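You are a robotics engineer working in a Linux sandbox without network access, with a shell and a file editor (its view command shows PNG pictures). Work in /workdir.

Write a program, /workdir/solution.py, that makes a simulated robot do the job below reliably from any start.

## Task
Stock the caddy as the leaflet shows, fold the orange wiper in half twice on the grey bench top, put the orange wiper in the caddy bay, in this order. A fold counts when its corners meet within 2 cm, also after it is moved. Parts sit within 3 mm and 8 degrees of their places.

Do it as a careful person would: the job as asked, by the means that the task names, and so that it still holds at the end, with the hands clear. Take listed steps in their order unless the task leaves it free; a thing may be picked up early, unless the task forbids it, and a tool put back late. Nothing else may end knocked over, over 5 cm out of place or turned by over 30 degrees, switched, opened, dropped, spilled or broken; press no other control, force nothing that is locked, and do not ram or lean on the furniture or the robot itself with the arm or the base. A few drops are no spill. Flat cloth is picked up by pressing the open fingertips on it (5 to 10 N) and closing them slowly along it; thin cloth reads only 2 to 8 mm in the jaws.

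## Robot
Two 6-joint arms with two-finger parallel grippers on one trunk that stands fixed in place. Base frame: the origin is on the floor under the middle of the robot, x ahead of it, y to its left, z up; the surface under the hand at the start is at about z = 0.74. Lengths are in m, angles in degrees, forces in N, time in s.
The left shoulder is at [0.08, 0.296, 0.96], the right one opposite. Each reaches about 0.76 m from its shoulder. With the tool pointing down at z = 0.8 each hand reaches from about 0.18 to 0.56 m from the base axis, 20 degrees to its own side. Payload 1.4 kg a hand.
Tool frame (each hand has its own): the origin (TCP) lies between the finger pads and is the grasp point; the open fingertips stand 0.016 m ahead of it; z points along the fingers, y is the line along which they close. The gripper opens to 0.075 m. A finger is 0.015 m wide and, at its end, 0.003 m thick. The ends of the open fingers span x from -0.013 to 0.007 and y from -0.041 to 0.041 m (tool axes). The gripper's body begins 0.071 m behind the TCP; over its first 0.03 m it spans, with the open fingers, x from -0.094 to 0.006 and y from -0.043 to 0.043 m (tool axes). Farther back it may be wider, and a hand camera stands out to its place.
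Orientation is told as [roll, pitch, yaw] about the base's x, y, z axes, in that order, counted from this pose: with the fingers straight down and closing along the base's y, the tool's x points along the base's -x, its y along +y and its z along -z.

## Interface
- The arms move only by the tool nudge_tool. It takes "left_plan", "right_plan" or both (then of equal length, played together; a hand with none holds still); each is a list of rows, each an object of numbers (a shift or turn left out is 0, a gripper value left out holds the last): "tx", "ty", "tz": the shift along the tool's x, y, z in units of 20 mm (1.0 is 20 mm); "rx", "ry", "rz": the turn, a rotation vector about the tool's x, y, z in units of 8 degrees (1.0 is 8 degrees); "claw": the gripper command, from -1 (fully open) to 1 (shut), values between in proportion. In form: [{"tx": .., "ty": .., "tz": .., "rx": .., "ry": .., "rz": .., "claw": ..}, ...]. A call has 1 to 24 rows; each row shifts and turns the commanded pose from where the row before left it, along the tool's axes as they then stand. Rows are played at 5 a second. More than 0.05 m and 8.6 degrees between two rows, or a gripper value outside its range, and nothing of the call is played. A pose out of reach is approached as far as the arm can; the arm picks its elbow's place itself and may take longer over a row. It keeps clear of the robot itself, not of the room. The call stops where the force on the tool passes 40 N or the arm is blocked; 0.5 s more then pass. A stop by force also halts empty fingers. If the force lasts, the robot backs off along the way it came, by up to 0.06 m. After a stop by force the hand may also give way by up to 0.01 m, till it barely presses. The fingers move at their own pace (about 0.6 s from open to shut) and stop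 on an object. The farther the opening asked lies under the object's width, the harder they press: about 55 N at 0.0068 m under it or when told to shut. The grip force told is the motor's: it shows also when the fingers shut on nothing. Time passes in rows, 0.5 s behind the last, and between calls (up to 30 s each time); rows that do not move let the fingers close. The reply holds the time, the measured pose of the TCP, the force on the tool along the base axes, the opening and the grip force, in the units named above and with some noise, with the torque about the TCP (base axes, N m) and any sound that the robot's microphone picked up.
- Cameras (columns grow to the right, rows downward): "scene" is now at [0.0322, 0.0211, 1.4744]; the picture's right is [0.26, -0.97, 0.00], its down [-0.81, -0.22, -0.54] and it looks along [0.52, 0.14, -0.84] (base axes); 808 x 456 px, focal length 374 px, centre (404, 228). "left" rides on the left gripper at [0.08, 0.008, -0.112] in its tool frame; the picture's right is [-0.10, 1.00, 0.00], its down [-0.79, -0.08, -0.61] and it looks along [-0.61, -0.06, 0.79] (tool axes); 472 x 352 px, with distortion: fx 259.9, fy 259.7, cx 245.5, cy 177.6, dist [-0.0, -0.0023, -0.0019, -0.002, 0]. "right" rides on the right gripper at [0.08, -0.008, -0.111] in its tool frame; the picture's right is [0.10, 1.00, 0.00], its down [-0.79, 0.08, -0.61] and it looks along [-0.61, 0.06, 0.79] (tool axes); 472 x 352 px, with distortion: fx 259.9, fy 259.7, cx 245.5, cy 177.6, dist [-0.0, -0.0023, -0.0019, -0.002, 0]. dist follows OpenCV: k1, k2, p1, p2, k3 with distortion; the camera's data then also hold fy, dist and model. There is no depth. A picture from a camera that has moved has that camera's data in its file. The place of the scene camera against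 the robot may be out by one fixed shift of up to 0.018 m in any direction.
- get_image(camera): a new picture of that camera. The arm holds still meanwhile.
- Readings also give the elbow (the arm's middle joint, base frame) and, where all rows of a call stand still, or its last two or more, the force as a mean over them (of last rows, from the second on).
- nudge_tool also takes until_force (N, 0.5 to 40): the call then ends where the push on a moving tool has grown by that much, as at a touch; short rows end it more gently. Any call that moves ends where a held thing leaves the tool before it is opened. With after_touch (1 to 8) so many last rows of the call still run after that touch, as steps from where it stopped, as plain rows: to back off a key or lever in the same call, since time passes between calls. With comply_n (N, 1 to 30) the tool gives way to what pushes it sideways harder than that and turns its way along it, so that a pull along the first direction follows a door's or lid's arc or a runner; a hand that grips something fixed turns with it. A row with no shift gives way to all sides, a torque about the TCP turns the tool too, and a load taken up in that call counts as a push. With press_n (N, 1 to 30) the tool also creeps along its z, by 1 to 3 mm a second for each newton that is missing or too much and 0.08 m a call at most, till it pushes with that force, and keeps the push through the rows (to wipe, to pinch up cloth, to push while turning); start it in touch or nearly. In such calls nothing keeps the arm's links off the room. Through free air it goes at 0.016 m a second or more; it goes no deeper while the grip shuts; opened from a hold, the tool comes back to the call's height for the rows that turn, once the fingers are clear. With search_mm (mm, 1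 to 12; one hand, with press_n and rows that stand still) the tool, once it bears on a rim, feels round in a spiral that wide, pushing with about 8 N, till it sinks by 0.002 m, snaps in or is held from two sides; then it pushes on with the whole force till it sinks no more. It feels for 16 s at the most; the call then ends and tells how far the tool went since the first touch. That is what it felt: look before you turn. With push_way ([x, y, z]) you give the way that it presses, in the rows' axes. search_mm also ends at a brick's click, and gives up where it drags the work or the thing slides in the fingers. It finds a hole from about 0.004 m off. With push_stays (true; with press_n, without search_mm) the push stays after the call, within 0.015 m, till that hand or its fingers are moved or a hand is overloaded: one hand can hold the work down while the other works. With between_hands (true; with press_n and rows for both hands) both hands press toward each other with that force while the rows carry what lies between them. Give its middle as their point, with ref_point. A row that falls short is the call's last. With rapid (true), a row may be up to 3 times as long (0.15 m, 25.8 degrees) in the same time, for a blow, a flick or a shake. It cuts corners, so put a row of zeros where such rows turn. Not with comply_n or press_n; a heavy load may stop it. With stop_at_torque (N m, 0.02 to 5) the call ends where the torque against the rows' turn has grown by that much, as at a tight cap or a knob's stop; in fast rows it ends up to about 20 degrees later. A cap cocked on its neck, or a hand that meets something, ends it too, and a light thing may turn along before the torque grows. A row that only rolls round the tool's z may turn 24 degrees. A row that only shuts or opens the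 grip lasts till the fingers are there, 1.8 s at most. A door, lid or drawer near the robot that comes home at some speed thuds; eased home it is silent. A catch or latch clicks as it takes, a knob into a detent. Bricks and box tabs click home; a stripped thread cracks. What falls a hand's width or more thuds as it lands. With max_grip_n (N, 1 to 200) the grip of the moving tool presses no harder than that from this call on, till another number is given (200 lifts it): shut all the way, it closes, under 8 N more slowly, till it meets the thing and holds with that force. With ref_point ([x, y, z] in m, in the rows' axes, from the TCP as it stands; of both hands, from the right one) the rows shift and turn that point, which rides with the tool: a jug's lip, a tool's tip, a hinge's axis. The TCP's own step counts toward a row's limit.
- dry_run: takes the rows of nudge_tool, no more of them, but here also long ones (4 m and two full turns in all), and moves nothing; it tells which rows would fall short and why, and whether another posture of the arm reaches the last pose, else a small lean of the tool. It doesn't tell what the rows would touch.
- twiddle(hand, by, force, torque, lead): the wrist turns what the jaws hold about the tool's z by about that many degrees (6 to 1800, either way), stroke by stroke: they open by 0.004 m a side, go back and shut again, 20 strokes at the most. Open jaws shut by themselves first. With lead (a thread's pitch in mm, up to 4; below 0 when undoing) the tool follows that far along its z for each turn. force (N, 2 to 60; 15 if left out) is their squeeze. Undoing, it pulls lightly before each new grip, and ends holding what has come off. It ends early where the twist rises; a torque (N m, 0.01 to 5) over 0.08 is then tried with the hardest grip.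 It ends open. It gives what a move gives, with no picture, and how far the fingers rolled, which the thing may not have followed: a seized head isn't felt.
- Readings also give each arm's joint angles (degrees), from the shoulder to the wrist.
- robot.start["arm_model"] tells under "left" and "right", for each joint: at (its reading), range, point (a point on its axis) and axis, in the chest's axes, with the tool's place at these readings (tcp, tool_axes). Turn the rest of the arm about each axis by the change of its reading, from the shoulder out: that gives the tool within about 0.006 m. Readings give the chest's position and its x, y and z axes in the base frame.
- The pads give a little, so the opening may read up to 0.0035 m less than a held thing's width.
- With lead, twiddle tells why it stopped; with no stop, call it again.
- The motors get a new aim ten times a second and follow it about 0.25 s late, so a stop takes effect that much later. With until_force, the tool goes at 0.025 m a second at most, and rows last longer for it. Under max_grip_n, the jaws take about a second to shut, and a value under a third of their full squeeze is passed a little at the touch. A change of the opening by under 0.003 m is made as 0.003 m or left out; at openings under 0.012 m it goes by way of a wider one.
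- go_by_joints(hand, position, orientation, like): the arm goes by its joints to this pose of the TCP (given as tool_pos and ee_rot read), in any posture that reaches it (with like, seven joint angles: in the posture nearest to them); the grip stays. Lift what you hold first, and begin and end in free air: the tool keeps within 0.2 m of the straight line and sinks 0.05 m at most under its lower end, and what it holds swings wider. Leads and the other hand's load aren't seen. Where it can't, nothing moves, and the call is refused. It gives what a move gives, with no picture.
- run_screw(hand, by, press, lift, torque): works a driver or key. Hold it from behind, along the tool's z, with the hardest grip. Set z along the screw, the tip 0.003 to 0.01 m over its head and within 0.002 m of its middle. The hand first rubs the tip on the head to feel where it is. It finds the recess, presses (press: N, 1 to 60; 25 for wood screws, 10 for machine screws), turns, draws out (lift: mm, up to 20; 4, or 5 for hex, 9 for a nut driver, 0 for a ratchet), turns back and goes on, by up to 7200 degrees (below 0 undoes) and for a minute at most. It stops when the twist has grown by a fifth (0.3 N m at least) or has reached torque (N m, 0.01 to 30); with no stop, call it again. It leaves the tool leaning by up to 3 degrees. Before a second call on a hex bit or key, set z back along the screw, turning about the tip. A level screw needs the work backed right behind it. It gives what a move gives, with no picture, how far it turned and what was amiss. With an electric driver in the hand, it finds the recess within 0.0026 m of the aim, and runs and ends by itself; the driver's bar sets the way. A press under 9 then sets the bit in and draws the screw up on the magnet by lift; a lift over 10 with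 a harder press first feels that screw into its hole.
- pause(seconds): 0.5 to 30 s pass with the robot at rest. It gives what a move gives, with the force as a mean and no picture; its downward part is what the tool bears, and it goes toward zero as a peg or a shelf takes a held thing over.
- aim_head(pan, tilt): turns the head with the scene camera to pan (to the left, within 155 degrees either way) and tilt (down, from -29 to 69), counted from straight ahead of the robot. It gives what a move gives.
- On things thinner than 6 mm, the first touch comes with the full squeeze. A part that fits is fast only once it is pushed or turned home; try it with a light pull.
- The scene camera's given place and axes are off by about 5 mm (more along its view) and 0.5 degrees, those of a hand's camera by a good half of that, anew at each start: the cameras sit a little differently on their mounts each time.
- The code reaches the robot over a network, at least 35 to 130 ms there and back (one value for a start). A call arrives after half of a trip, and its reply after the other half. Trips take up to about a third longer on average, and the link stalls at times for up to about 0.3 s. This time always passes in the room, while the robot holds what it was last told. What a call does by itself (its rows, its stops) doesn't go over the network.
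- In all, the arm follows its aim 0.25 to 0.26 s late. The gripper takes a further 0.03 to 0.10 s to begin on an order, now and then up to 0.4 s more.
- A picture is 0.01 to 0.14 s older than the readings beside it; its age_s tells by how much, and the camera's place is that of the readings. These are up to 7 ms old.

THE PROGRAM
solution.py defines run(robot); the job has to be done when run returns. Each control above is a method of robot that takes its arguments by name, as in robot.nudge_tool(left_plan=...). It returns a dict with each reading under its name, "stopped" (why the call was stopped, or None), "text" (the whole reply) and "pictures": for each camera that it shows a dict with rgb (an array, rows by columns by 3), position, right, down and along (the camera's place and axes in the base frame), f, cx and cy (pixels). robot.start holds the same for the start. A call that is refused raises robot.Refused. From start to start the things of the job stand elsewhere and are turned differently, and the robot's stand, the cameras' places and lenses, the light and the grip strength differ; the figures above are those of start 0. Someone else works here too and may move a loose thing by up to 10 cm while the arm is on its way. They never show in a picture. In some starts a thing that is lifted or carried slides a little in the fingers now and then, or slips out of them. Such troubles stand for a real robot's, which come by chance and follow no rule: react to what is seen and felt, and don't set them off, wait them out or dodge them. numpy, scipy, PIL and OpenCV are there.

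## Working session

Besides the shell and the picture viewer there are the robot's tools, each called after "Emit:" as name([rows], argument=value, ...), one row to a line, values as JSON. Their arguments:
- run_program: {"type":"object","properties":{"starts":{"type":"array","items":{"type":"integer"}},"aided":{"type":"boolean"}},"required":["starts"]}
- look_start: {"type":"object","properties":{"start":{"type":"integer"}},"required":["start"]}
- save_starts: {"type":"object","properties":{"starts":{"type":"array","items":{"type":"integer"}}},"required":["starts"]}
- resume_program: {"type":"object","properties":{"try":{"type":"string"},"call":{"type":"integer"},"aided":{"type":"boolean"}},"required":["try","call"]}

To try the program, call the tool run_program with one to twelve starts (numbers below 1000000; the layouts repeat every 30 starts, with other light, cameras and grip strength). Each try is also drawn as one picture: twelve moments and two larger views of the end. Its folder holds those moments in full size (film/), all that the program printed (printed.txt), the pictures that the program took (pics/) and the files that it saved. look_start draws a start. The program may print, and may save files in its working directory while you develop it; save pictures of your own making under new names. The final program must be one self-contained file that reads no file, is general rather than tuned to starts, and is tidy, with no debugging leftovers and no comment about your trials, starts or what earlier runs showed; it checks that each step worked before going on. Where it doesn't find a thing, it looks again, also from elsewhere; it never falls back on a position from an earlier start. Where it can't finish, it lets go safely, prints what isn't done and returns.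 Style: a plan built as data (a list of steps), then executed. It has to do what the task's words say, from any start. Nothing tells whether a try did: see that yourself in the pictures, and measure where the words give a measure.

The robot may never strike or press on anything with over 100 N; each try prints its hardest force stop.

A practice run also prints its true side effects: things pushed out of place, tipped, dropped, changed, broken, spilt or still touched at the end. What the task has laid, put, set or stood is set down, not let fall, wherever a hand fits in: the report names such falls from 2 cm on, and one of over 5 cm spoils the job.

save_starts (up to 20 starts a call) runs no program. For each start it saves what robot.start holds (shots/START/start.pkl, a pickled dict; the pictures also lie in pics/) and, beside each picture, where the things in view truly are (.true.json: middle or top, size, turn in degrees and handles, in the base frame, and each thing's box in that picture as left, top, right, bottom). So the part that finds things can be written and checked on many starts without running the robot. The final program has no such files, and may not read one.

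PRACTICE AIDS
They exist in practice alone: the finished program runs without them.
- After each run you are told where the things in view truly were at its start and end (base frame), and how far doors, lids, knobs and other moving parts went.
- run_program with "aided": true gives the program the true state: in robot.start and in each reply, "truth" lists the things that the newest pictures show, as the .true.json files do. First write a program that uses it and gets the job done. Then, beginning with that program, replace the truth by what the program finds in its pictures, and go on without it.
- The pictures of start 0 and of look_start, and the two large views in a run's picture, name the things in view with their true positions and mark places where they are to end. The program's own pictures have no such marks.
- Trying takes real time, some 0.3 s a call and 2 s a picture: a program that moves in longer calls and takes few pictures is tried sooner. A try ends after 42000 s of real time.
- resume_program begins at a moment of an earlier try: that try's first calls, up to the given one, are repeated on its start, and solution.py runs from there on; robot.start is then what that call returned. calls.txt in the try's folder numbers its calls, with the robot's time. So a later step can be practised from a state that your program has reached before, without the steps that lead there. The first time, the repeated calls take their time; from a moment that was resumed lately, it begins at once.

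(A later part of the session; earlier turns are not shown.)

View /workdir/view/v.png

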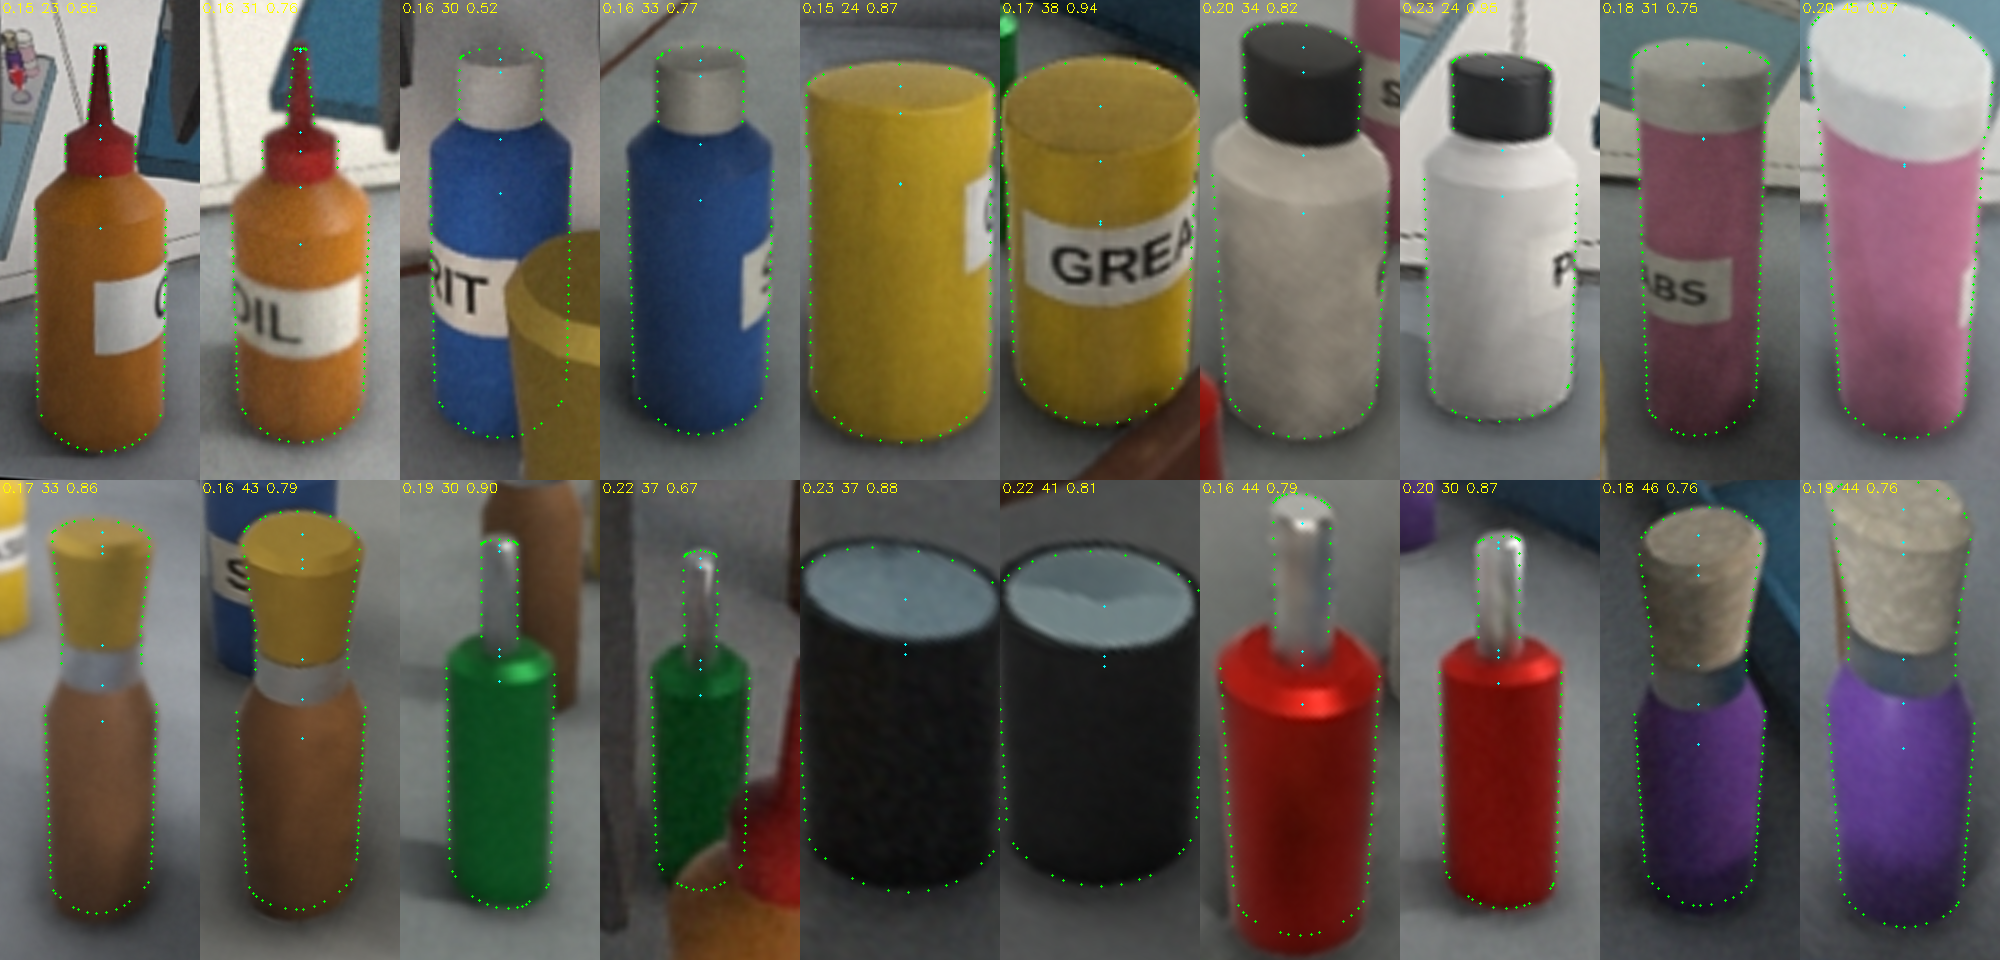

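```bash
cd /workdir/runs; for R in 136_*; do echo == $R; grep -E 'TROUBLE|STOCKED|SURVEY|detour' $R/log.txt | sed -E 's/^\[[0-9]*s (c[0-9]*) t([0-9]*)[.0-9]*\]/\1 t\2/; s/ bottle//g; s/ +/ /g' | cut -c1-100; done; cat /workdir/dev/src/40_room.py
```

```text
== 136_start0
c18 t30 SURVEY []
c43 t60 TROUBLE oil the oil does not go down to its place
c79 t114 STOCKED oil True
c91 t135 TROUBLE spirit the spirit is not seen in the hand
c106 t162 TROUBLE spirit the spirit is not seen in the hand
c121 t190 TROUBLE spirit the spirit is not seen in the hand
c138 t219 TROUBLE spirit the spirit is not seen in the hand
c153 t247 TROUBLE grease pot the spirit cannot be put down as it is held
c163 t266 detour grease pot [0.3153 0.4554 0.74 ] [0. 0. 1.] 25.3
c175 t289 TROUBLE grease pot the grease pot is not where it was put
== 136_start1
c11 t18 SURVEY []
c38 t53 TROUBLE oil the oil is not where it was put
c60 t97 TROUBLE oil the oil is not where it was
c94 t159 TROUBLE oil the oil is not found
c128 t224 TROUBLE oil the oil is not found
c178 t311 TROUBLE spirit the spirit is not seen in the hand
== 136_start10
c11 t19 SURVEY []
c28 t42 STOCKED oil True
c53 t72 TROUBLE spirit the spirit does not go down to its place
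c88 t124 TROUBLE spirit the spirit does not go down to its place
c123 t176 TROUBLE spirit the spirit does not go down to its place
c147 t219 TROUBLE spirit a move was cut short (stopped in row 7 (left hand): the force on the tool p
c164 t251 detour grease pot [0.6184 0.0544 0.744 ] [0. 0. 1.] inf
c164 t251 TROUBLE grease pot the hand finds no way with the grease pot
c176 t282 detour grease pot [0.6184 0.0544 0.744 ] [0. 0. 1.] inf
c176 t282 TROUBLE grease pot the hand finds no way with the grease pot
== 136_start15
c11 t19 SURVEY []
c35 t48 TROUBLE oil the oil does not go down to its place
c66 t107 detour oil [0.519 0.3549 0.74 ] [0. 0. 1.] 25.3
c102 t156 STOCKED oil True
c114 t178 TROUBLE spirit the spirit is not seen in the hand
c133 t217 TROUBLE spirit the spirit is not seen in the hand
c160 t268 TROUBLE again a move was cut short (stopped in row 9 (left hand): the held thing left the 
c163 t275 TROUBLE spirit the spirit is not seen in the hand
c175 t299 detour spirit [0.4007 0.1056 0.757 ] [-0.5765 -0.8171 0. ] 57.2
c185 t325 TROUBLE spirit the spirit is not seen in the hand
== 136_start2
c13 t22 SURVEY []
c29 t43 STOCKED oil True
c58 t82 TROUBLE spirit the spirit is not where it was put
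c70 t106 TROUBLE spirit the spirit is not where it was
c98 t155 TROUBLE spirit the spirit is not found
c128 t209 TROUBLE spirit the spirit is not found
c164 t261 TROUBLE grease pot the grease pot does not go down to its place
== 136_start22
c37 t61 SURVEY ['loupe']
c62 t91 TROUBLE oil the oil does not go down to its place
c87 t127 TROUBLE oil the oil does not go down to its place
c96 t143 detour oil [0.3465 0.0549 0.744 ] [0. 0. 1.] 25.1
c135 t198 TROUBLE oil the oil does not go down to its place
c174 t258 TROUBLE oil the oil does not go down to its place
== 136_start25
c35 t61 SURVEY ['loupe']
c45 t76 TROUBLE oil a move was cut short (out of reach)
c89 t159 STOCKED oil True
c115 t190 TROUBLE spirit the spirit does not go down to its place
c152 t259 TROUBLE spirit the spirit cannot be put down as it is held
c164 t282 detour spirit [0.3606 0.3346 0.74 ] [0. 0. 1.] 25.1
c176 t304 TROUBLE spirit the spirit does not go down to its place
== 136_start3
c11 t18 SURVEY []
c33 t48 STOCKED oil True
c58 t79 TROUBLE spirit the spirit does not go down to its place
c71 t104 TROUBLE spirit the spirit cannot be put down as it is held
c81 t121 detour spirit [0.6184 0.1411 0.744 ] [0. 0. 1.] inf
c81 t121 TROUBLE spirit the hand finds no way with the spirit
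c82 t136 TROUBLE again a move was cut short (stopped in row 6 (left hand): the held thing left the t
c82 t136 detour spirit [0.6184 0.1411 0.744 ] [0. 0. 1.] inf
c82 t136 TROUBLE spirit the hand finds no way with the spirit
c142 t242 TROUBLE grease pot the grease pot does not go down to its place
c169 t279 TROUBLE grease pot the grease pot does not go down to its place
c195 t317 TROUBLE grease pot the grease pot does not go down to its place
== 136_start4
c11 t18 SURVEY []
c34 t46 STOCKED oil True
c46 t67 TROUBLE spirit the spirit is not seen in the hand
c61 t94 TROUBLE spirit the spirit is not seen in the hand
c76 t120 TROUBLE spirit the spirit is not seen in the hand
c91 t147 TROUBLE spirit the spirit is not seen in the hand
c110 t181 TROUBLE grease pot the spirit is not seen in the hand
c125 t207 TROUBLE grease pot the spirit is not seen in the hand
c140 t233 TROUBLE grease pot the spirit is not seen in the hand
c155 t261 TROUBLE grease pot the spirit is not seen in the hand
c170 t286 TROUBLE polish the spirit is not seen in the hand
== 136_start5
c11 t18 SURVEY []
c36 t47 TROUBLE oil the oil does not go down to its place
c89 t130 TROUBLE oil the oil does not go down to its place
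c102 t156 TROUBLE oil the oil cannot be put down as it is held
c112 t177 detour oil [0.3477 0.405 0.74 ] [0. 0. 1.] 25.1
c146 t223 TROUBLE oil the oil does not go down to its place
c155 t241 detour spirit [0.4177 0.185 0.744 ] [0. 0. 1.] 25.1
c163 t259 TROUBLE spirit the spirit is not where it was put
c195 t309 STOCKED spirit True
== 136_start6
c13 t19 SURVEY []
c35 t48 STOCKED oil True
c43 t60 TROUBLE spirit a move was cut short (out of reach)
c54 t82 TROUBLE spirit the spirit is not seen in the hand
c62 t98 TROUBLE spirit the hand finds no way with the spirit
c77 t129 TROUBLE spirit a move was cut short (out of reach)
c94 t160 TROUBLE grease pot the caddy is not where it was
c130 t223 TROUBLE grease pot the caddy is not where it was
c148 t256 TROUBLE grease pot the caddy is not where it was
c164 t283 TROUBLE grease pot the caddy is not where it was
== 136_start7
c9 t15 SURVEY []
c18 t28 TROUBLE oil the oil cannot be put down as it is held
c21 t39 TROUBLE again a move was cut short (stopped in row 15 (left hand): the held thing left the t
c21 t39 detour oil [0.3542 0.2453 0.744 ] [0. 0. 1.] 25.1
c23 t49 TROUBLE oil the oil is not seen in the hand
c33 t69 detour oil [0.456 0.1718 0.758 ] [-0.9514 0.3081 0. ] 39.3
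c43 t95 TROUBLE oil the oil cannot be put down as it is held
c51 t111 detour oil [0.5679 0.2794 0.744 ] [0. 0. 1.] inf
c51 t111 TROUBLE oil the hand finds no way with the oil
c61 t137 detour spirit [0.5679 0.2424 0.744 ] [0. 0. 1.] inf
c61 t137 TROUBLE spirit the hand finds no way with the spirit
c71 t164 detour spirit [0.5679 0.2424 0.744 ] [0. 0. 1.] inf
c71 t164 TROUBLE spirit the hand finds no way with the spirit
c79 t188 detour spirit [0.5679 0.2424 0.744 ] [0. 0. 1.] inf
c79 t188 TROUBLE spirit the hand finds no way with the spirit
c87 t213 detour spirit [0.5679 0.2424 0.744 ] [0. 0. 1.] inf
c87 t213 TROUBLE spirit the hand finds no way with the spirit
c95 t239 detour grease pot [0.5679 0.2054 0.744 ] [0. 0. 1.] inf
c95 t239 TROUBLE grease pot the hand finds no way with the grease pot
c103 t261 detour grease pot [0.5679 0.2054 0.744 ] [0. 0. 1.] inf
c103 t261 TROUBLE grease pot the hand finds no way with the grease pot
c111 t282 detour grease pot [0.5679 0.2054 0.744 ] [0. 0. 1.] inf
c111 t282 TROUBLE grease pot the hand finds no way with the grease pot
# ---------------------------------------------------------------- keeping clear

# Balls along an arm: shares of shoulder, elbow and the two wrist points, and the radius.
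ARM_BALLS = np.array([(0, 1 - s, s, 0, 0.045) for s in np.linspace(0, 1.06, 6)] + [(0, 0, 0.3, 0.7, 0.042)])
WRIST_MOTOR = 0.055, 0.03
TRUNK = (-0.3, -0.44, 0.825), (0.166, 0.44, 0.94)
# The leaflet's frame stands in the middle of its lower edge and leans back with it.
LEAFLET_LEAN, LEAFLET_BOX = 35.0, ((0, -0.215, -0.02), (0.3, 0.215, 0.33))
TWEAKS = np.array(list(product(range(-70, 71, 10), range(-70, 71, 10), (-30, 0, 30))), float)


def other(hand):
    return "left" if hand == "right" else "right"


def box_distance(points, low, high):
    outside = np.maximum(np.subtract(low, points), points - high)
    return np.linalg.norm(np.maximum(outside, 0), axis=-1) + np.minimum(outside.max(-1), 0)


def arm_balls(hand, points, axes, opening):
    """Middles and radii of balls that fill hand and arm at these tool points and axes."""
    balls = hand_balls(hand, opening)
    joints = arm_points(hand, solve_arm(hand, points, axes)[0])
    root, _, first, second = np.moveaxis(joints, -2, 0)
    motor = second + WRIST_MOTOR[0] * unit(np.cross(second - first, np.cross(UP, root - arm_root(hand))))
    middles = [points[..., None, :] + balls[:, :3] @ np.swapaxes(axes, -1, -2), ARM_BALLS[:, :4] @ joints, motor[..., None, :]]
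    return np.concatenate(middles, -2), np.r_[balls[:, 3], ARM_BALLS[:, 4], WRIST_MOTOR[1]]


def balls_at(hand, pose, opening=0.04):
    return arm_balls(hand, pose[:3, 3], pose[:3, :3], opening)


def balls_apart(balls, others):
    """The least gap between an arm in many postures and the other one, with the berth that the robot keeps."""
    (middles, radii), (other_middles, other_radii) = balls, others
    berth = np.select([radii > 0.04, radii > 0.025], [0.02, 0.008])
    gaps = (cdist(middles.reshape(-1, 3), other_middles) - other_radii - berth).min(1)
    return (gaps.reshape(middles.shape[:-1]) - radii - berth).min(-1)


@dataclass
class Room:
    """What stands on and around the bench."""

    caddy: np.ndarray
    front: float
    wall: float
    leaflet: np.ndarray
    parts: dict = field(default_factory=dict)
    held: Part = None
    goes: list = field(default_factory=list)

    def shift_caddy(self, caddy):
        self.caddy = caddy
        self.parts |= {kind: replace(part, foot=kind.seat(caddy).foot) for kind, part in self.parts.items() if part.seated}

    def floor(self, points):
        """The height of what lies under points: the bench, the bay's floor or the rest of the caddy."""
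        local = carry(np.linalg.inv(self.caddy), points)[..., :2]
        in_bay, on_caddy = (np.abs(local - BAY_MIDDLE[:2]) < BAY_HALF).all(-1), (np.abs(local) < CADDY_HALF).all(-1)
        return np.select([in_bay, on_caddy], [BAY_Z, DECK_Z], BENCH_Z)

    def distance(self, points, but=None):
        """How far points are from everything other than the bench top."""
        local = carry(np.linalg.inv(self.caddy), points)
        outer = box_distance(local, np.r_[-CADDY_HALF, 0], np.r_[CADDY_HALF, DECK_Z])
        bay = box_distance(local - BAY_MIDDLE, (-BAY_HALF, -BAY_HALF, 0), (BAY_HALF, BAY_HALF, 2))
        gaps = [np.maximum(outer, -bay), self.wall - points[..., 1], box_distance(points, *TRUNK),
                box_distance(carry(np.linalg.inv(self.leaflet), points), *LEAFLET_BOX)]
        return np.min(gaps + [part.distance(points) for kind, part in self.parts.items() if kind != but], 0)

    def clearance(self, balls, but=None):
        """The least gap that balls leave; the fingers' small ones may come down to the bench."""
        middles, radii = balls
        above = np.where(radii > 0.0075, middles[..., 2] - BENCH_Z, np.inf)
        return (np.minimum(self.distance(middles, but), above) - radii).min(-1)


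def crowding(gaps, wanted):
    """A cost that is nothing at the wanted gap and steep toward no gap."""
    return 30 * (np.maximum(wanted - gaps, 0) / wanted) ** 2 + 300 * (gaps < 0.15 * wanted)


def plan_track(room, hand, wishes, others, opening, free_end, berth, stiffness):
    """Poses that keep the wished fingertip places, turned as little as reach and clearance need.

    The first wish is where the hand is; others lists the other arm's balls at each wish.
    stiffness tells how much a turn about each of the base's axes counts.
    """
    balls = [balls_at(hand, wish, opening) for wish in wishes[1:]]
    if (all(in_reach(hand, wish[:3, 3], wish[:3, :3], spare=0.012, room=6) for wish in wishes[1:])
            and min(map(room.clearance, balls)) > 0.02 + berth and min(map(balls_apart, balls, others[1:])) > 0.035 + 2 * berth):
        return wishes[1:]
    turns = Rotation.from_rotvec(TWEAKS, degrees=True).as_matrix()
    changes = cdist(TWEAKS, TWEAKS, "sqeuclidean") / 20**2
    sizes = TWEAKS**2 @ stiffness / 35**2
    total, layers = np.where(sizes > 0, np.inf, 0), []
    for wish, beside in zip(wishes[1:], others[1:]):
        axes = turns @ wish[:3, :3]
        points = tip_of(wish) - tip_in(axes)
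        fits = in_reach(hand, points, axes, spare=0.012, room=6)
        costs = sizes + 2000 + 5000 * np.maximum(0.012 - solve_arm(hand, points, axes)[1], 0)
        if fits.any():
            balls = arm_balls(hand, points[fits], axes[fits], opening)
            costs[fits] = (sizes[fits] + crowding(room.clearance(balls), 0.02 + berth)
                           + crowding(balls_apart(balls, beside) - 0.01, 0.025 + 2 * berth))
        through = total[:, None] + changes
        layers.append((through.argmin(0), points, axes))
        total = through.min(0) + costs
    choice, track = total.argmin() if free_end else sizes.argmin(), []
    dbg('track', hand, len(wishes), round(total[choice], 1))  #dbg
    for before, points, axes in reversed(layers):
        track.insert(0, pose_of(points[choice], axes[choice]))
        choice = before[choice]
    return track


def plan_tracks(rig, room, wishes, jaws, *how):
    """Tracks for one hand or both through equally many wished poses."""
    count = len(next(iter(wishes.values())))
    tracks = {hand: [arm.pose] + list(wishes.get(hand, [arm.pose] * count)) for hand, arm in rig.arms.items()}
    for hand in wishes:
        beside = [balls_at(other(hand), pose) for pose in tracks[other(hand)]]
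        widest = max(rig.arms[hand].opening, jaws.get(hand, 0))
        tracks[hand][1:] = plan_track(room, hand, tracks[hand], beside, widest, *how)
    balls = {hand: [balls_at(hand, pose, rig.arms[hand].opening) for pose in track] for hand, track in tracks.items()}
    for gaps in [list(map(balls_apart, *balls.values()))] + [list(map(room.clearance, balls[hand])) for hand in wishes]:
        if min(gaps) < min(gaps[0] - 0.003, 0.0):
            dbg('gaps', np.round(gaps, 3))  #dbg
            raise Trouble("there is no free way for the arms")
    return {hand: tracks[hand][1:] for hand in wishes}


def follow(rig, room, wishes, free_end=True, stiffness=(1, 1, 1), **options):
    """Take hands through wished poses; where the robot refuses a posture, go on with a wider berth."""
    for berth in (0.0, 0.015, 0.03):
        tracks = plan_tracks(rig, room, wishes, options.get("jaws", {}), free_end, berth, stiffness)
        stopped = rig.move(tracks, **options)
        if stopped != "out of reach":
            break
        done = np.argmin(sum(cdist([tip_of(pose) for pose in way], [tip_of(rig.arms[hand].pose)])
                             for hand, way in wishes.items()))
        wishes = {hand: way[done:] for hand, way in wishes.items()}
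    if stopped or max(gap(rig.arms[hand].pose, track[-1])[0] for hand, track in tracks.items()) > 0.045:
        raise Trouble(f"a move was cut short ({stopped or 'out of reach'})")


def heading_for(hand, pose):
    """The tool's heading if it were stood upright, counted from the way that its arm points."""
    x, z = pose[:3, 0], pose[:3, 2]
    radial = heading_of(pose[:3, 3] - arm_root(hand))
    return radial + wrapped(heading_of(-x - x[2] / (1 - z[2]) * (z - UP)) - radial)


def turning(hand, start, end, share):
    """Axes part of the way between two poses, going round by the side that the wrist allows."""
    first, last = heading_for(hand, start), heading_for(hand, end)
    untwisted = blend(start @ turn_about_z(first), end @ turn_about_z(last), share)
    return (untwisted @ turn_about_z(-first - share * (last - first)))[:3, :3]


def tip_in(axes):
    """The point between the fingertips' rear edges, at the height of their lowest point, from the TCP."""
    return axes @ (FINGER_END + [0.007, 0, 0]) - UP * 0.015 * np.maximum(axes[..., 2:, 0], 0)


def tip_of(pose):
    return pose[:3, 3] + tip_in(pose[:3, :3])


def at_tip(tip, axes):
    return pose_of(tip - tip_in(axes), axes)


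def arch(hand, start, end, height, count=8):
    """Wished poses that rise to a height, cross over and come down."""
    first, last = tip_of(start), tip_of(end)
    tops = [at_height(tip, max(tip[2], height)) for tip in (first, last)]
    shares = np.linspace(0, 1, count - 1)
    return [at_tip(tops[0] + share * (tops[1] - tops[0]), turning(hand, start, end, share)) for share in shares] + [end]


def travel(rig, room, goals, height=BENCH_Z + 0.13, **options):
    """Take hands to poses: over an arch of a height, or directly where they are close by."""
    gaps = np.array([gap(rig.arms[hand].pose, goal) for hand, goal in goals.items()])
    close_by = (gaps < (0.06, 50)).all()
    ways = {hand: arch(hand, rig.arms[hand].pose, goal, 0 if close_by else height, 3 if close_by else 8) for hand, goal in goals.items()}
    follow(rig, room, ways, free_end=False, **options)
```

```bash
cd /workdir/dev; cat > r4.py <<'E'
from tu import *
import sys,re
for run in sys.argv[1:]:
    log=open(f'../runs/{run}/log.txt').read().split('\n'); out=[]
    for l in log:
        m=re.match(r'\[\d+s c(\d+) t([\d.]+)\] (held|grip|down|over|TROUBLE|STOCKED) (.*)',l)
        if not m: continue
        if m[3]=='held':
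            n=int(m[4].split()[0]); k=KN[m[4].split()[1]]; v=V(run,n); M=to_mine(run,v.truth); t=v.truth[k.name]
            c=carry(M,t['centre']); loc=carry(np.linalg.inv(v.tool),c)
            out.append(f"v{n} {np.round(1e3*loc).astype(int).tolist()} t{t['tilt']} lean{np.degrees(np.arccos(-v.tool[2,2])):.0f} sc{m[4].split('[')[1].split()[0]}")
        elif m[3]=='grip': out.append('\n GRIP '+m[4].split()[0])
        elif m[3]=='down': out.append('down'+re.sub(r' +',' ',m[4].split(']')[0])+']')
        elif m[3]!='over': out.append(m[3][:4])
    print(run,' | '.join(out)[:int(1500)])
E
python3 r4.py 136_start0 136_start1 136_start10 136_start15 136_start2 136_start22 136_start3 136_start4 136_start7
```

```text
136_start0 
 GRIP oil | v10 [-7, 1, 8] t1 lean24 sc0.82 | v11 [-7, 0, 7] t0 lean25 sc0.8 | down[ 7.1 -1.5 18.3] | v12 [-7, 0, 8] t1 lean25 sc0.8 | down[ 2.9 -0.2 17.7] | v13 [-7, 0, 8] t2 lean27 sc0.76 | down[ 8.7 -1.9 18.1] | TROU | v21 [-8, 1, 8] t4 lean21 sc0.8 | v22 [-8, 0, 8] t3 lean21 sc0.8 | down[ 6.6 -1.1 19.7] | v23 [-8, 1, 8] t2 lean22 sc0.79 | down[ 6.9 -0.6 18.7] | v24 [-6, 0, 7] t2 lean23 sc0.79 | down[-2.1 0.7 1.5] | STOC | 
 GRIP spirit | v28 [-4, 1, 14] t1 lean25 sc0.57 | v29 [-4, 0, 15] t2 lean24 sc0.13 | TROU | v35 [-3, 1, 18] t0 lean24 sc0.58 | v36 [-3, 0, 18] t4 lean21 sc0.38 | TROU | v42 [-3, 0, 19] t2 lean21 sc0.58 | v43 [-4, 1, 19] t3 lean19 sc0.35 | TROU | v50 [-3, 1, 20] t5 lean18 sc0.57 | v51 [-2, 0, 22] t4 lean18 sc0.34 | TROU | v58 [-3, 0, 23] t2 lean18 sc0.53 | TROU | v64 [-3, 0, 23] t4 lean16 sc0.68 | v65 [-2, 0, 22] t4 lean17 sc0.66 | down[-0.7 1.4 6.1] | v66 [-2, 0, 22] t3 lean18 sc0.67 | down[-2.5 -3.1 5.7] | TROU
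136_start1 
 GRIP oil | v7 [-4, 1, 8] t1 lean5 sc0.93 | v8 [-7, 1, 4] t0 lean4 sc0.93 | down[ 3.4 -1.1 20.1] | v9 [-7, 0, 3] t2 lean7 sc0.9 | down[ 2.9 -0.4 20.4] | v10 [-8, 2, 2] t1 lean5 sc0.91 | down[-25.4 8.3 1.2] | TROU | TROU | TROU | TROU | 
 GRIP spirit | v76 [-1, 1, 11] t0 lean30 sc0.59 | v77 [0, -1, 12] t1 lean31 sc0.45 | down[ 5.3 -2. 19.7] | v78 [0, 1, 11] t1 lean29 sc0.41 | TROU
136_start10 
 GRIP oil | v7 [-6, -1, 4] t1 lean34 sc0.61 | v8 [-6, 0, 4] t3 lean32 sc0.73 | down[ 0.7 -0.3 0.4] | STOC | 
 GRIP spirit | v12 [3, -1, 13] t1 lean49 sc0.53 | v13 [3, 1, 13] t1 lean50 sc0.58 | down[ 7.4 -0.4 17.2] | v14 [4, 1, 12] t3 lean51 sc0.47 | down[ 5.2 -0.7 17.1] | v15 [4, 1, 12] t2 lean52 sc0.5 | down[ 5.9 -0.9 16.5] | TROU | v24 [3, 0, 12] t3 lean53 sc0.59 | v25 [4, 0, 12] t2 lean54 sc0.46 | down[ 5.2 0.5 16.6] | v26 [4, 0, 12] t2 lean54 sc0.56 | down[ 6.2 -0.6 17. ] | v27 [4, 0, 11] t3 lean53 sc0.53 | down[ 6.5 -2.1 17. ] | TROU | v36 [4, -2, 10] t1 lean56 sc0.59 | v37 [4, 0, 11] t2 lean55 sc0.49 | down[ 7.5 0.7 16.7] | v38 [5, 0, 11] t4 lean56 sc0.51 | down[ 7.7 -1.5 17. ] | v39 [5, 1, 10] t4 lean57 sc0.43 | down[ 6. -0.9 15.5] | TROU | v48 [4, -1, 11] t3 lean59 sc0.57 | v49 [4, 0, 9] t2 lean60 sc0.55 | TROU | TROU | TROU
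136_start15 
 GRIP oil | v7 [-6, -1, 8] t2 lean21 sc0.77 | v8 [-6, -1, 8] t2 lean18 sc0.85 | down[ 6.3 -1.6 20.2] | v9 [-7, -1, 8] t3 lean17 sc0.83 | down[ 3.9 -1. 19.8] | v10 [-7, 0, 6] t2 lean18 sc0.81 | down[ 0.1 -0.2 19.6] | TROU | v26 [-4, 1, 18] t3 lean17 sc0.94 | v27 [-4, -1, 18] t2 lean18 sc0.93 | down[-0.4 -1.1 3.7] | 
 GRIP oil | v31 [-9, -2, 7] t1 lean20 sc0.69 | v32 [-10, -2, 7] t1 lean18 sc0.73 | down[ 6.5 -2.2 19.3] | v33 [-8, 0, 7] t2 lean18 sc0.7 | down[ 3.3 -0.3 18.6] | v34 [-9, 2, 6] t1 lean20 sc0.64 | down[-4.3 1.5 2.5] | STOC | 
 GRIP spirit | v38 [0, 0, 17] t1 lean40 sc0.44 | v39 [0, 0, 17] t1 lean40 sc-0.07 | TROU | v47 [-1, 0, 17] t1 lean40 sc0.42 | TROU | TROU | v61 [134, -206, 70] t90 lean40 sc0.04 | TROU | 
 GRIP spirit | v70 [3, 0, 12] t93 lean13 sc0.42 | TROU
136_start2 
 GRIP oil | v8 [-7, 0, 10] t1 lean45 sc0.58 | v9 [-7, 0, 10] t11 lean34 sc0.58 | down[ 4. -1.8 4.2] | STOC | 
 GRIP spirit | v13 [3, 1, 14] t1 lean54 sc0.46 | v14 [3, 0, 15] t1 lean56 sc0.53 | down[ 7. 3. 16.3] | v15 [4, -1, 14] t4 lean55 sc0.55 | down[ 8.2 -2.8 16.4] | v16 [3, 0, 14] t6 lean56 sc0.54 | down[ 4.5 -2.4 5.3] | TROU | TROU | TROU | TROU | 
 GRIP grease | v60 [12, 0, 18] t3 lean50 sc0.97 | v61 [10, 1, 20] t3 lean52 sc0.97 | down[ 5.8 -0.3 20.2] | v62 [11, 0, 20] t2 lean51 sc0.96 | down[ 6.7 3.9 20. ] | v63 [9, 1, 20] t1 lean52 sc0.94 | down[ 1.5 0.8 19.8] | TROU
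136_start22 
 GRIP oil | v20 [-7, 1, 4] t2 lean10 sc0.9 | v21 [-7, 0, 4] t0 lean10 sc0.91 | down[ 0.2 0. 19.9] | v22 [-7, 1, 4] t1 lean10 sc0.89 | down[ 1.6 -0.2 19.9] | v23 [-7, 1, 3] t0 lean9 sc0.9 | down[-1.5 0.5 19. ] | TROU | v27 [-8, 0, 3] t3 lean9 sc0.91 | v28 [-6, -1, 4] t2 lean5 sc0.95 | down[-1.7 -1.1 20.9] | v29 [-7, -1, 2] t2 lean5 sc0.94 | down[-2.4 -2.3 19.4] | v30 [-6, 0, 2] t5 lean2 sc0.93 | down[-3.9 -3.2 26.9] | TROU | v35 [-6, 1, 2] t7 lean2 sc0.89 | v36 [-7, -1, 1] t14 lean23 sc0.92 | down[-5.9 -1.7 8.5] | v37 [-6, -1, 2] t1 lean8 sc0.89 | down[1.5 1.4 6.8] | v38 [-7, 0, 2] t0 lean10 sc0.89 | down[-2.1 1.6 5.9] | 
 GRIP oil | v42 [-9, 1, 3] t1 lean10 sc0.87 | v43 [-9, 1, 2] t1 lean8 sc0.92 | down[ 2.6 -1.4 20.1] | v44 [-8, 1, 2] t0 lean10 sc0.88 | down[ 1.5 -0.6 20.4] | v45 [-9, 1, 2] t0 lean10 sc0.86 | down[ 1.3 -0.4 19.9] | TROU | v56 [-8, 0, 3] t3 lean9 sc0.9 | v57 [-8, 0, 3] t2 lean9 sc0.9 | down[ 4.1 -2.2 21.5] | v58 [-8, 1, 3] t1 lean10 sc0.88 | down[ 1.9 -0.9 8. ] | v59 [-8, 1, 3] t13 lean10 sc0.83 | down[ 0.3 -0.6 9.7] | TROU
136_start3 
 GRIP oil | v7 [-5, -1, 6] t1 lean29 sc0.79 | v8 [-6, -1, 5] t1 lean29 sc0.81 | down[ 8.2 -0.1 18.3] | v9 [-6, -1, 5] t1 lean30 sc0.79 | down[-2.4 0.2 1.6] | STOC | 
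 GRIP spirit | v13 [-3, 0, 15] t1 lean49 sc0.61 | v14 [-3, -1, 16] t2 lean49 sc0.57 | down[ 5.1 1.5 16.5] | v15 [-2, 0, 16] t4 lean49 sc0.57 | down[ 4.7 -0.7 16.5] | v16 [-2, -1, 15] t5 lean49 sc0.58 | down[ 3.7 5. 16.6] | TROU | v22 [-2, -1, 14] t16 lean49 sc0.57 | TROU | TROU | TROU | TROU | 
 GRIP grease | v47 [9, -2, 20] t3 lean31 sc0.88 | v48 [8, -2, 20] t3 lean31 sc0.87 | down[ 8.9 -5.4 19.7] | v49 [10, -1, 19] t4 lean31 sc0.9 | down[-0.8 0.8 6.1] | v50 [11, 0, 18] t9 lean31 sc0.85 | down[ 0.2 -0.2 7.7] | TROU | v55 [11, -1, 17] t10 lean32 sc0.93 | v56 [12, -1, 17] t2 lean39 sc0.91 | down[18.8 -7.9 20.9] | v57 [16, -1, 9] t37 lean40 sc0.81 | down[ 4.4 -2.3 8.6] | v58 [18, -1, 3] t39 lean56 sc0.75 | down[ 4.6 -1.8 7.9] | TROU | v63 [19, -1, 4] t37 lean57 sc0.77 | v64 [20, -1, 5] t35 lean58 sc0.76 | down[ 4.1 -2.7 10.3] | v65 [19, -1, -1] t52 lean57 sc0.75 | down[ 2.4 -1.4 8.3] | v66 [19, -2, -1] t54 lean57 sc0.73 | down[ 2.1 -0.6 6.1] | TROU
136_start4 
 GRIP oil | v7 [-2, 0, 9] t1 lean29 sc0.75 | v8 [-3, -1, 8] t0 lean30 sc0.76 | down[ 7.8 -2. 18.3] | v9 [-1, -1, 8] t1 lean29 sc0.76 | down[-0.4 -0.6 -0.7] | STOC | 
 GRIP spirit | v13 [-2, 1, 13] t1 lean34 sc0.48 | v14 [2, 0, 13] t4 lean33 sc0.05 | TROU | v20 [2, 0, 14] t5 lean33 sc0.49 | v21 [2, 0, 13] t7 lean30 sc0.13 | TROU | v27 [1, 1, 14] t7 lean30 sc0.51 | v28 [1, -1, 13] t9 lean28 sc0.01 | TROU | v34 [1, 1, 14] t9 lean28 sc0.51 | v35 [1, 0, 14] t10 lean27 sc0.09 | TROU | v43 [1, 0, 13] t9 lean28 sc0.57 | v44 [1, 0, 13] t10 lean27 sc0.17 | TROU | v50 [1, -1, 13] t10 lean27 sc0.57 | v51 [2, 0, 13] t11 lean26 sc0.23 | TROU | v57 [2, 0, 13] t11 lean26 sc0.58 | v58 [3, -1, 14] t11 lean27 sc0.13 | TROU | v64 [1, -1, 13] t10 lean27 sc0.58 | v65 [2, -1, 13] t11 lean27 sc0.25 | TROU | v71 [1, -1, 14] t11 lean27 sc0.57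 | v72 [2, 0, 13] t12 lean25 sc0.26 | TROU
136_start7 
 GRIP oil | v6 [-7, 0, 3] t1 lean15 sc0.91 | TROU | TROU | v8 [119, 104, 113] t90 lean10 sc0. | TROU | 
 GRIP oil | v16 [-8, -1, 4] t93 lean1 sc0.66 | TROU | TROU | TROU | TROU | TROU | TROU | TROU | TROU | TROU
```

```bash
cd /workdir/dev; python3 - <<'E'
s=open('src/25_things.py').read()
a=s.index('def brush('); b=s.index('@dataclass\nclass Part')
s=s[:a]+'''def brush(handle, bristles):
    return body(handle, 10, 49) + ((55, 7, handle), (62, 6.8, None), (80, 8.5, bristles), (82, 6.5, bristles),
                                   (82, 0, bristles))


def gauge(paint):
    return body(paint, 8, 45) + ((48, 5, paint), (48, 2.8, paint), (65, 2.8, None), (65, 0, None))


KINDS = [
    Kind("oil bottle", 2, 0, 0, 0.0168, body("orange", 15, 54) + (
        (62, 8.3, "orange"), (69, 8.3, "red"), (73, 2.8, "red"), (88, 1.2, "red"), (88, 0, "red")), (22, 43)),
    Kind("spirit bottle", 2, 0, 1, 0.0158, body("blue", 14, 56) + (
        (63, 8, "blue"), (75, 8, "white"), (75, 0, "white")), (22, 43)),
    Kind("grease pot", 2, 0, 2, 0.0158, body("yellow", 14, 40) + (
        (40, 14.5, "yellow"), (49, 14.5, "yellow"), (49, 0, "yellow")), (19, 37)),
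    Kind("polish bottle", 3, 0, 3, 0.0147, body("white", 13, 51) + (
        (57, 8, "white"), (69, 8, "black"), (69, 0, "black")), (22, 42)),
    Kind("swab tube", 3, 0, 4, 0.0127, body("pink", 11, 71) + (
        (71, 11.5, "pink"), (80, 11.5, "white"), (80, 0, "white")), (28, 50)),
    Kind("brass brush", 4, 1, 0, 0.0117, brush("brown", "gold")),
    Kind("go gauge", 4, 1, 1, 0.0097, gauge("green")),
    Kind("loupe", 4, 1, 2, 0.0137, body("black", 12, 42) + ((42, 11, "black"), (42, 0, "lens"))),
    Kind("no-go gauge", 5, 1, 3, 0.0097, gauge("red")),
    Kind("bristle brush", 5, 1, 4, 0.0118, brush("purple", "beige")),
]


'''+s[b:]
open('src/25_things.py','w').write(s)
E
python3 build.py dev >/dev/null
cat > r5.py <<'E'
from tu import *
import re
H=[]
for run in sorted(glob.glob('../runs/136_*')):
    run=run.split('/')[-1]
    for m in re.finditer(r'\] held (\d+) (\w+)',open(f'../runs/{run}/log.txt').read()):
        v=V(run,int(m[1])); k=KN[m[2]]; t=v.truth[k.name]
        if t['tilt']>2: continue
        M=to_mine(run,v.truth); p=Part(k,carry(M,t['centre'])-UP*k.length/2); cad=runcal(run)['caddy']
        sg=sight_deck(v,cad,0,cover(v,[p]))
        if sg is None or sg.marks<80: continue
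        p=p.moved(sg.caddy@np.linalg.inv(cad))
        H.append((run,int(m[1]),k.name.split()[0],p.foot,t['tilt'],np.degrees(np.arccos(-v.tool[2,2])),carry(sg.caddy,k.socket)-carry(cad,k.socket)))
pickle.dump(H,open('held136.pkl','wb')); print(len(H)); print('deck shift sd',np.round(1e3*np.std([h[6] for h in H],0),2),np.round(1e3*np.mean([h[6] for h in H],0),2))
ims=[]
for name in ('oil','spirit','grease'):
    hs=sorted([h for h in H if h[2]==name and h[4]<=(1 if name!='grease' else 2)],key=lambda h:h[5])
    for h in [hs[i] for i in np.linspace(0,len(hs)-1,4 if name!='grease' else 2).astype(int)]:
        im=crop(V(h[0],h[1]),Part(KN[name],h[3]),w=200,h=440); cv2.putText(im,f'{h[0][4:]} {h[1]} L{h[5]:.0f}',(2,12),0,0.45,(0,255,255),1); ims.append(im)
mont(ims,'/workdir/view/v.png',10,1)
E
python3 r5.py
```

```text
94
deck shift sd [0.77 0.92 0.75] [0.17 0.01 0.15]
```

View /workdir/view/v.png

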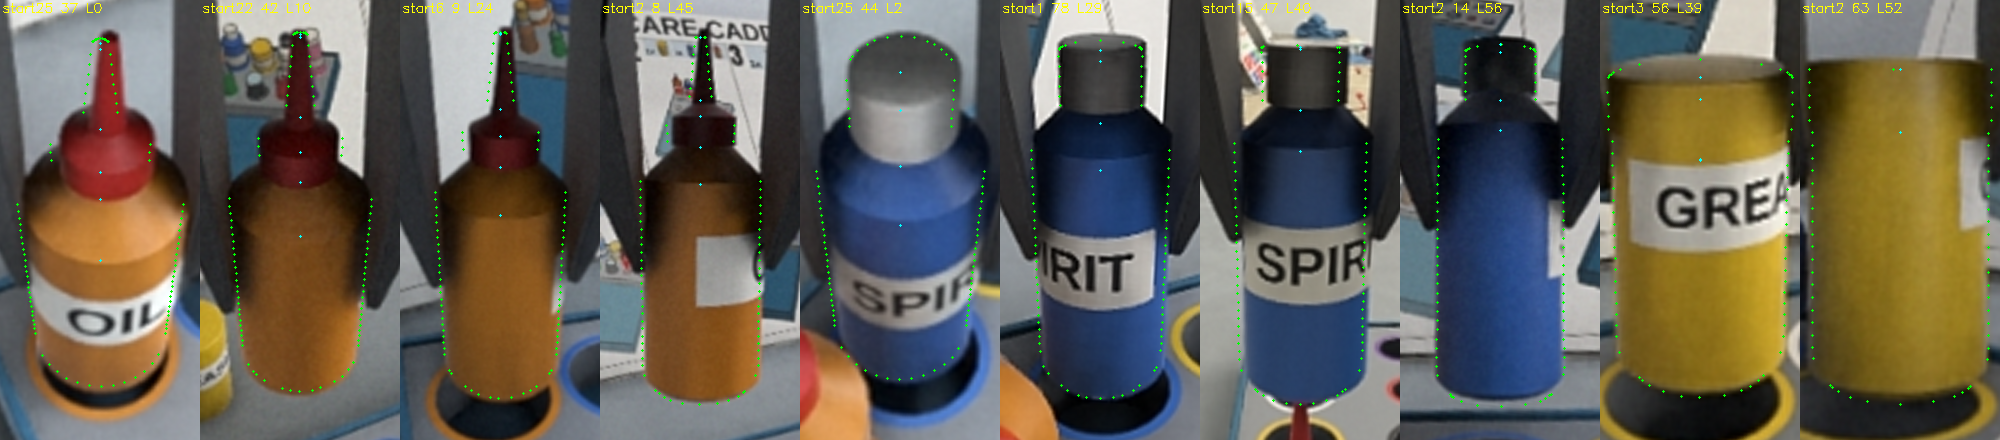

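```bash
cd /workdir/dev; cat > r6.py <<'E'
from tu import *
H=pickle.load(open('held136.pkl','rb'))
def fit_part(view, part, hidden, prior, SW=0.3, EW=1.0):
    swell=0.0
    for reach in (4, 3, 2, 1.5):
        frame, (points, normals) = part.frame(), part_outline(part, view)
        seen, found = edge_marks(view, view.project(points), normals, reach)
        free = ~hidden(points)
        points, seen, normals = (each[found & free] for each in (carry(np.linalg.inv(frame), points), seen, normals))
        def placed(six):
            pose = frame @ small_motion(np.r_[six[:3] / 1000, np.radians(six[3:5]), 0])
            return replace(part, foot=pose[:3, 3], axis=pose[:3, 2]), ((view.project(carry(pose, points)) - seen) * normals).sum(1)+SW*six[5]
        def misses(six):
            moved, edges = placed(six)
            return np.r_[EW*np.sign(edges) * reach / 3 * np.sqrt(np.log1p((edges * 3 / reach) ** 2)), prior(moved),six[5]]
        x=least_squares(misses, np.zeros(6), max_nfev=10).x
        part, edges = placed(x)
    return part, (np.abs(edges) < 1.0).sum() / max(free.sum(), 40), x[5]*SW
rng=np.random.default_rng(0)
D=[]
for h in H:
    v=V(h[0],h[1]); D.append((v,cover(v),Part(KN[h[2]],h[3]),rng.normal(size=3)*[1.2e-3,0,1e-3],h))
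for SW,EW,sp,sa in ((1e-3,1,3e-3,.04),(1e-3,1,1.5e-3,.02),(.3,1,3e-3,.04),(.3,1,1.5e-3,.02),(.3,2,1.5e-3,.02),(.5,2,1.5e-3,.02),(1e-3,2,1.5e-3,.02)):
    E=[];S=[]
    for v,hid,p,nz,h in D:
        ac=v.tool[:3,1]; fw=unit(np.cross(ac,UP)); 
        st=replace(p,foot=p.foot+nz[0]*fw+nz[2]*UP)
        q,share,sw=fit_part(v,st,hid,lambda e:np.r_[(e.middle-st.middle)/[sp,sp,.006],(e.axis-st.axis)/sa],SW,EW)
        d=q.foot-p.foot; m=q.middle-p.middle; E.append([d@fw,d@ac,d[2],m@fw,q.tilt/1e3]); S.append((share,sw))
    E=1e3*np.array(E); lo=np.array([h[5]<30 for h in H])
    print(SW,EW,sp,sa,'low lean',np.round(E[lo].mean(0),1),np.round(E[lo].std(0),1),'high',np.round(E[~lo].mean(0),1),np.round(E[~lo].std(0),1),np.round(np.percentile(np.array(S)[:,0],[0,10,50]),2),np.round(np.mean(S,0)[1],2))
E
python3 r6.py
```

```text
0.001 1 0.003 0.04 low lean [-2.  -0.1  0.8 -0.7  1.9] [1.4 0.8 1.  1.2 0.9] high [-1.2  0.2  1.1 -1.2  0.8] [1.6 0.8 0.7 1.5 0.5] [0.63 0.81 0.91] -0.0
0.001 1 0.0015 0.02 low lean [-1.9 -0.1  1.  -1.1  1.2] [1.3 0.7 0.9 1.1 0.6] high [-0.9  0.2  1.  -0.9  0.5] [1.1 0.8 0.7 1.  0.3] [0.57 0.77 0.89] -0.0
0.3 1 0.003 0.04 low lean [-2.1 -0.1  0.9 -0.9  1.8] [1.3 0.7 0.9 1.1 0.9] high [-1.1  0.2  1.  -1.2  0.9] [1.5 0.8 0.7 1.4 0.5] [0.64 0.82 0.9 ] -0.02
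0.3 1 0.0015 0.02 low lean [-1.9 -0.1  1.  -1.1  1.1] [1.3 0.7 0.9 1.1 0.6] high [-0.8  0.2  1.  -0.8  0.5] [0.9 0.7 0.6 0.9 0.3] [0.61 0.77 0.89] 0.01
0.3 2 0.0015 0.02 low lean [-2.1 -0.1  0.9 -1.   1.7] [1.4 0.8 0.9 1.2 0.9] high [-1.1  0.2  1.1 -1.1  0.9] [1.5 0.8 0.7 1.4 0.5] [0.6  0.8  0.91] -0.03
0.5 2 0.0015 0.02 low lean [-2.1 -0.1  0.9 -1.   1.7] [1.5 0.8 0.9 1.2 0.9] high [-1.1  0.2  1.1 -1.1  0.9] [1.5 0.8 0.6 1.4 0.5] [0.61 0.79 0.9 ] -0.02
0.001 2 0.0015 0.02 low lean [-2.  -0.1  0.8 -0.8  1.9] [1.4 0.7 1.1 1.2 0.9] high [-1.2  0.2  1.1 -1.2  0.8] [1.6 0.8 0.7 1.5 0.5] [0.64 0.81 0.91] -0.0
```

```bash
cd /workdir/dev; python3 - <<'E'
s=open('r6.py').read()
s=s[:s.index('for SW,EW')]+'''
def variant(k,a,b): 
    sh=list(k.shape); r=sh[1][1]; sh[0]=(0,r-a,None); sh[1]=(b,r,sh[1][2]); return replace(k,shape=tuple(sh))
for a,b in ((2.5,4),(2,2),(1.5,1.5),(1,1),(1.5,3),(1,2),(.3,.3)):
    E=[];S=[];SW,EW,sp,sa=1e-3,1,2e-3,.03
    for v,hid,p,nz,h in D:
        ac=v.tool[:3,1]; fw=unit(np.cross(ac,UP)); 
        st=replace(p,kind=variant(p.kind,a,b))
        q,share,sw=fit_part(v,st,hid,lambda e:np.r_[(e.middle-st.middle)/[sp,sp,.006],(e.axis-st.axis)/sa],SW,EW)
        d=q.foot-p.foot; m=q.middle-p.middle; E.append([d@fw,d@ac,d[2],m@fw,q.tilt/1e3]); S.append((share,sw))
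    E=1e3*np.array(E); lo=np.array([h[5]<30 for h in H]); nm=np.array([h[2] for h in H])
    print(a,b,'low lean',np.round(E[lo].mean(0),1),np.round(E[lo].std(0),1),'high',np.round(E[~lo].mean(0),1),np.round(E[~lo].std(0),1),np.round(np.percentile(np.array(S)[:,0],[0,10,50]),2),[np.round(E[nm==n][:,[0,2]].mean(0),1).tolist() for n in ('oil','spirit','grease')])
'''
open('r7.py','w').write(s)
E
python3 r7.py; cat > r8.py <<'E'
from tu import *
H=pickle.load(open('held136.pkl','rb'))
ims=[]
hs=sorted([h for h in H if h[5]>38],key=lambda h:-h[5])
seen=set()
for h in hs:
    if (h[0],h[2]) in seen: continue
    seen.add((h[0],h[2])); v=V(h[0],h[1]); c=v.project(h[3]+0.004*UP); z=6
    Mx=np.c_[-z*np.eye(2),np.array([240,130])+z*c]
    ims.append(cv2.warpAffine((v.rgb*1.3).clip(0,255),Mx,(480,300),flags=cv2.INTER_CUBIC).clip(0,255).astype('uint8')[...,::-1].copy())
mont(ims[:8],'/workdir/view/v.png',4,1)
E
python3 r8.py
```

```text
2.5 4 low lean [-2.1 -0.1  0.9 -1.   1.7] [1.3 0.7 0.8 0.9 0.8] high [-0.8  0.1  1.1 -0.8  0.6] [0.9 0.8 0.7 0.9 0.3] [0.57 0.82 0.91] [[-2.0, 0.8], [-1.4, 1.3], [-0.9, 1.5]]
2 2 low lean [-1.  -0.2  1.  -0.5  1.1] [1.2 0.7 0.8 0.9 0.6] high [-0.2  0.1  1.2 -0.4  0.7] [1.  0.8 0.7 0.9 0.4] [0.55 0.84 0.94] [[-1.0, 0.8], [-0.6, 1.3], [-0.6, 1.6]]
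1.5 1.5 low lean [-0.7 -0.2  1.  -0.3  1. ] [1.3 0.7 0.7 0.9 0.6] high [ 0.1  0.1  1.1 -0.1  0.8] [1.2 0.8 0.9 1.1 0.4] [0.56 0.82 0.94] [[-0.7, 0.9], [-0.2, 1.3], [-0.6, 0.3]]
1 1 low lean [-0.3 -0.2  1.  -0.1  0.9] [1.3 0.7 0.7 0.9 0.5] high [0.4 0.1 1.1 0.1 0.8] [1.6 0.8 0.9 1.4 0.4] [0.56 0.82 0.93] [[-0.3, 0.9], [0.1, 1.3], [-0.5, 0.6]]
1.5 3 low lean [-1.2 -0.2  1.  -0.5  1.2] [1.3 0.7 0.8 0.9 0.7] high [-0.   0.1  1.1 -0.2  0.6] [1.1 0.8 0.9 1.1 0.3] [0.56 0.8  0.9 ] [[-1.1, 0.8], [-0.5, 1.4], [-0.6, 0.3]]
1 2 low lean [-0.7 -0.2  1.  -0.3  1. ] [1.3 0.7 0.7 0.9 0.6] high [0.2 0.1 1.1 0.  0.8] [1.5 0.8 0.9 1.3 0.4] [0.54 0.81 0.93] [[-0.7, 0.9], [-0.2, 1.4], [-0.5, 0.5]]
0.3 0.3 low lean [ 0.1 -0.3  1.   0.1  0.9] [1.5 0.7 0.8 0.9 0.6] high [0.9 0.  1.3 0.5 0.9] [1.8 0.8 0.9 1.6 0.5] [0.52 0.8  0.92] [[0.2, 0.9], [0.6, 1.4], [-0.6, 1.0]]
```

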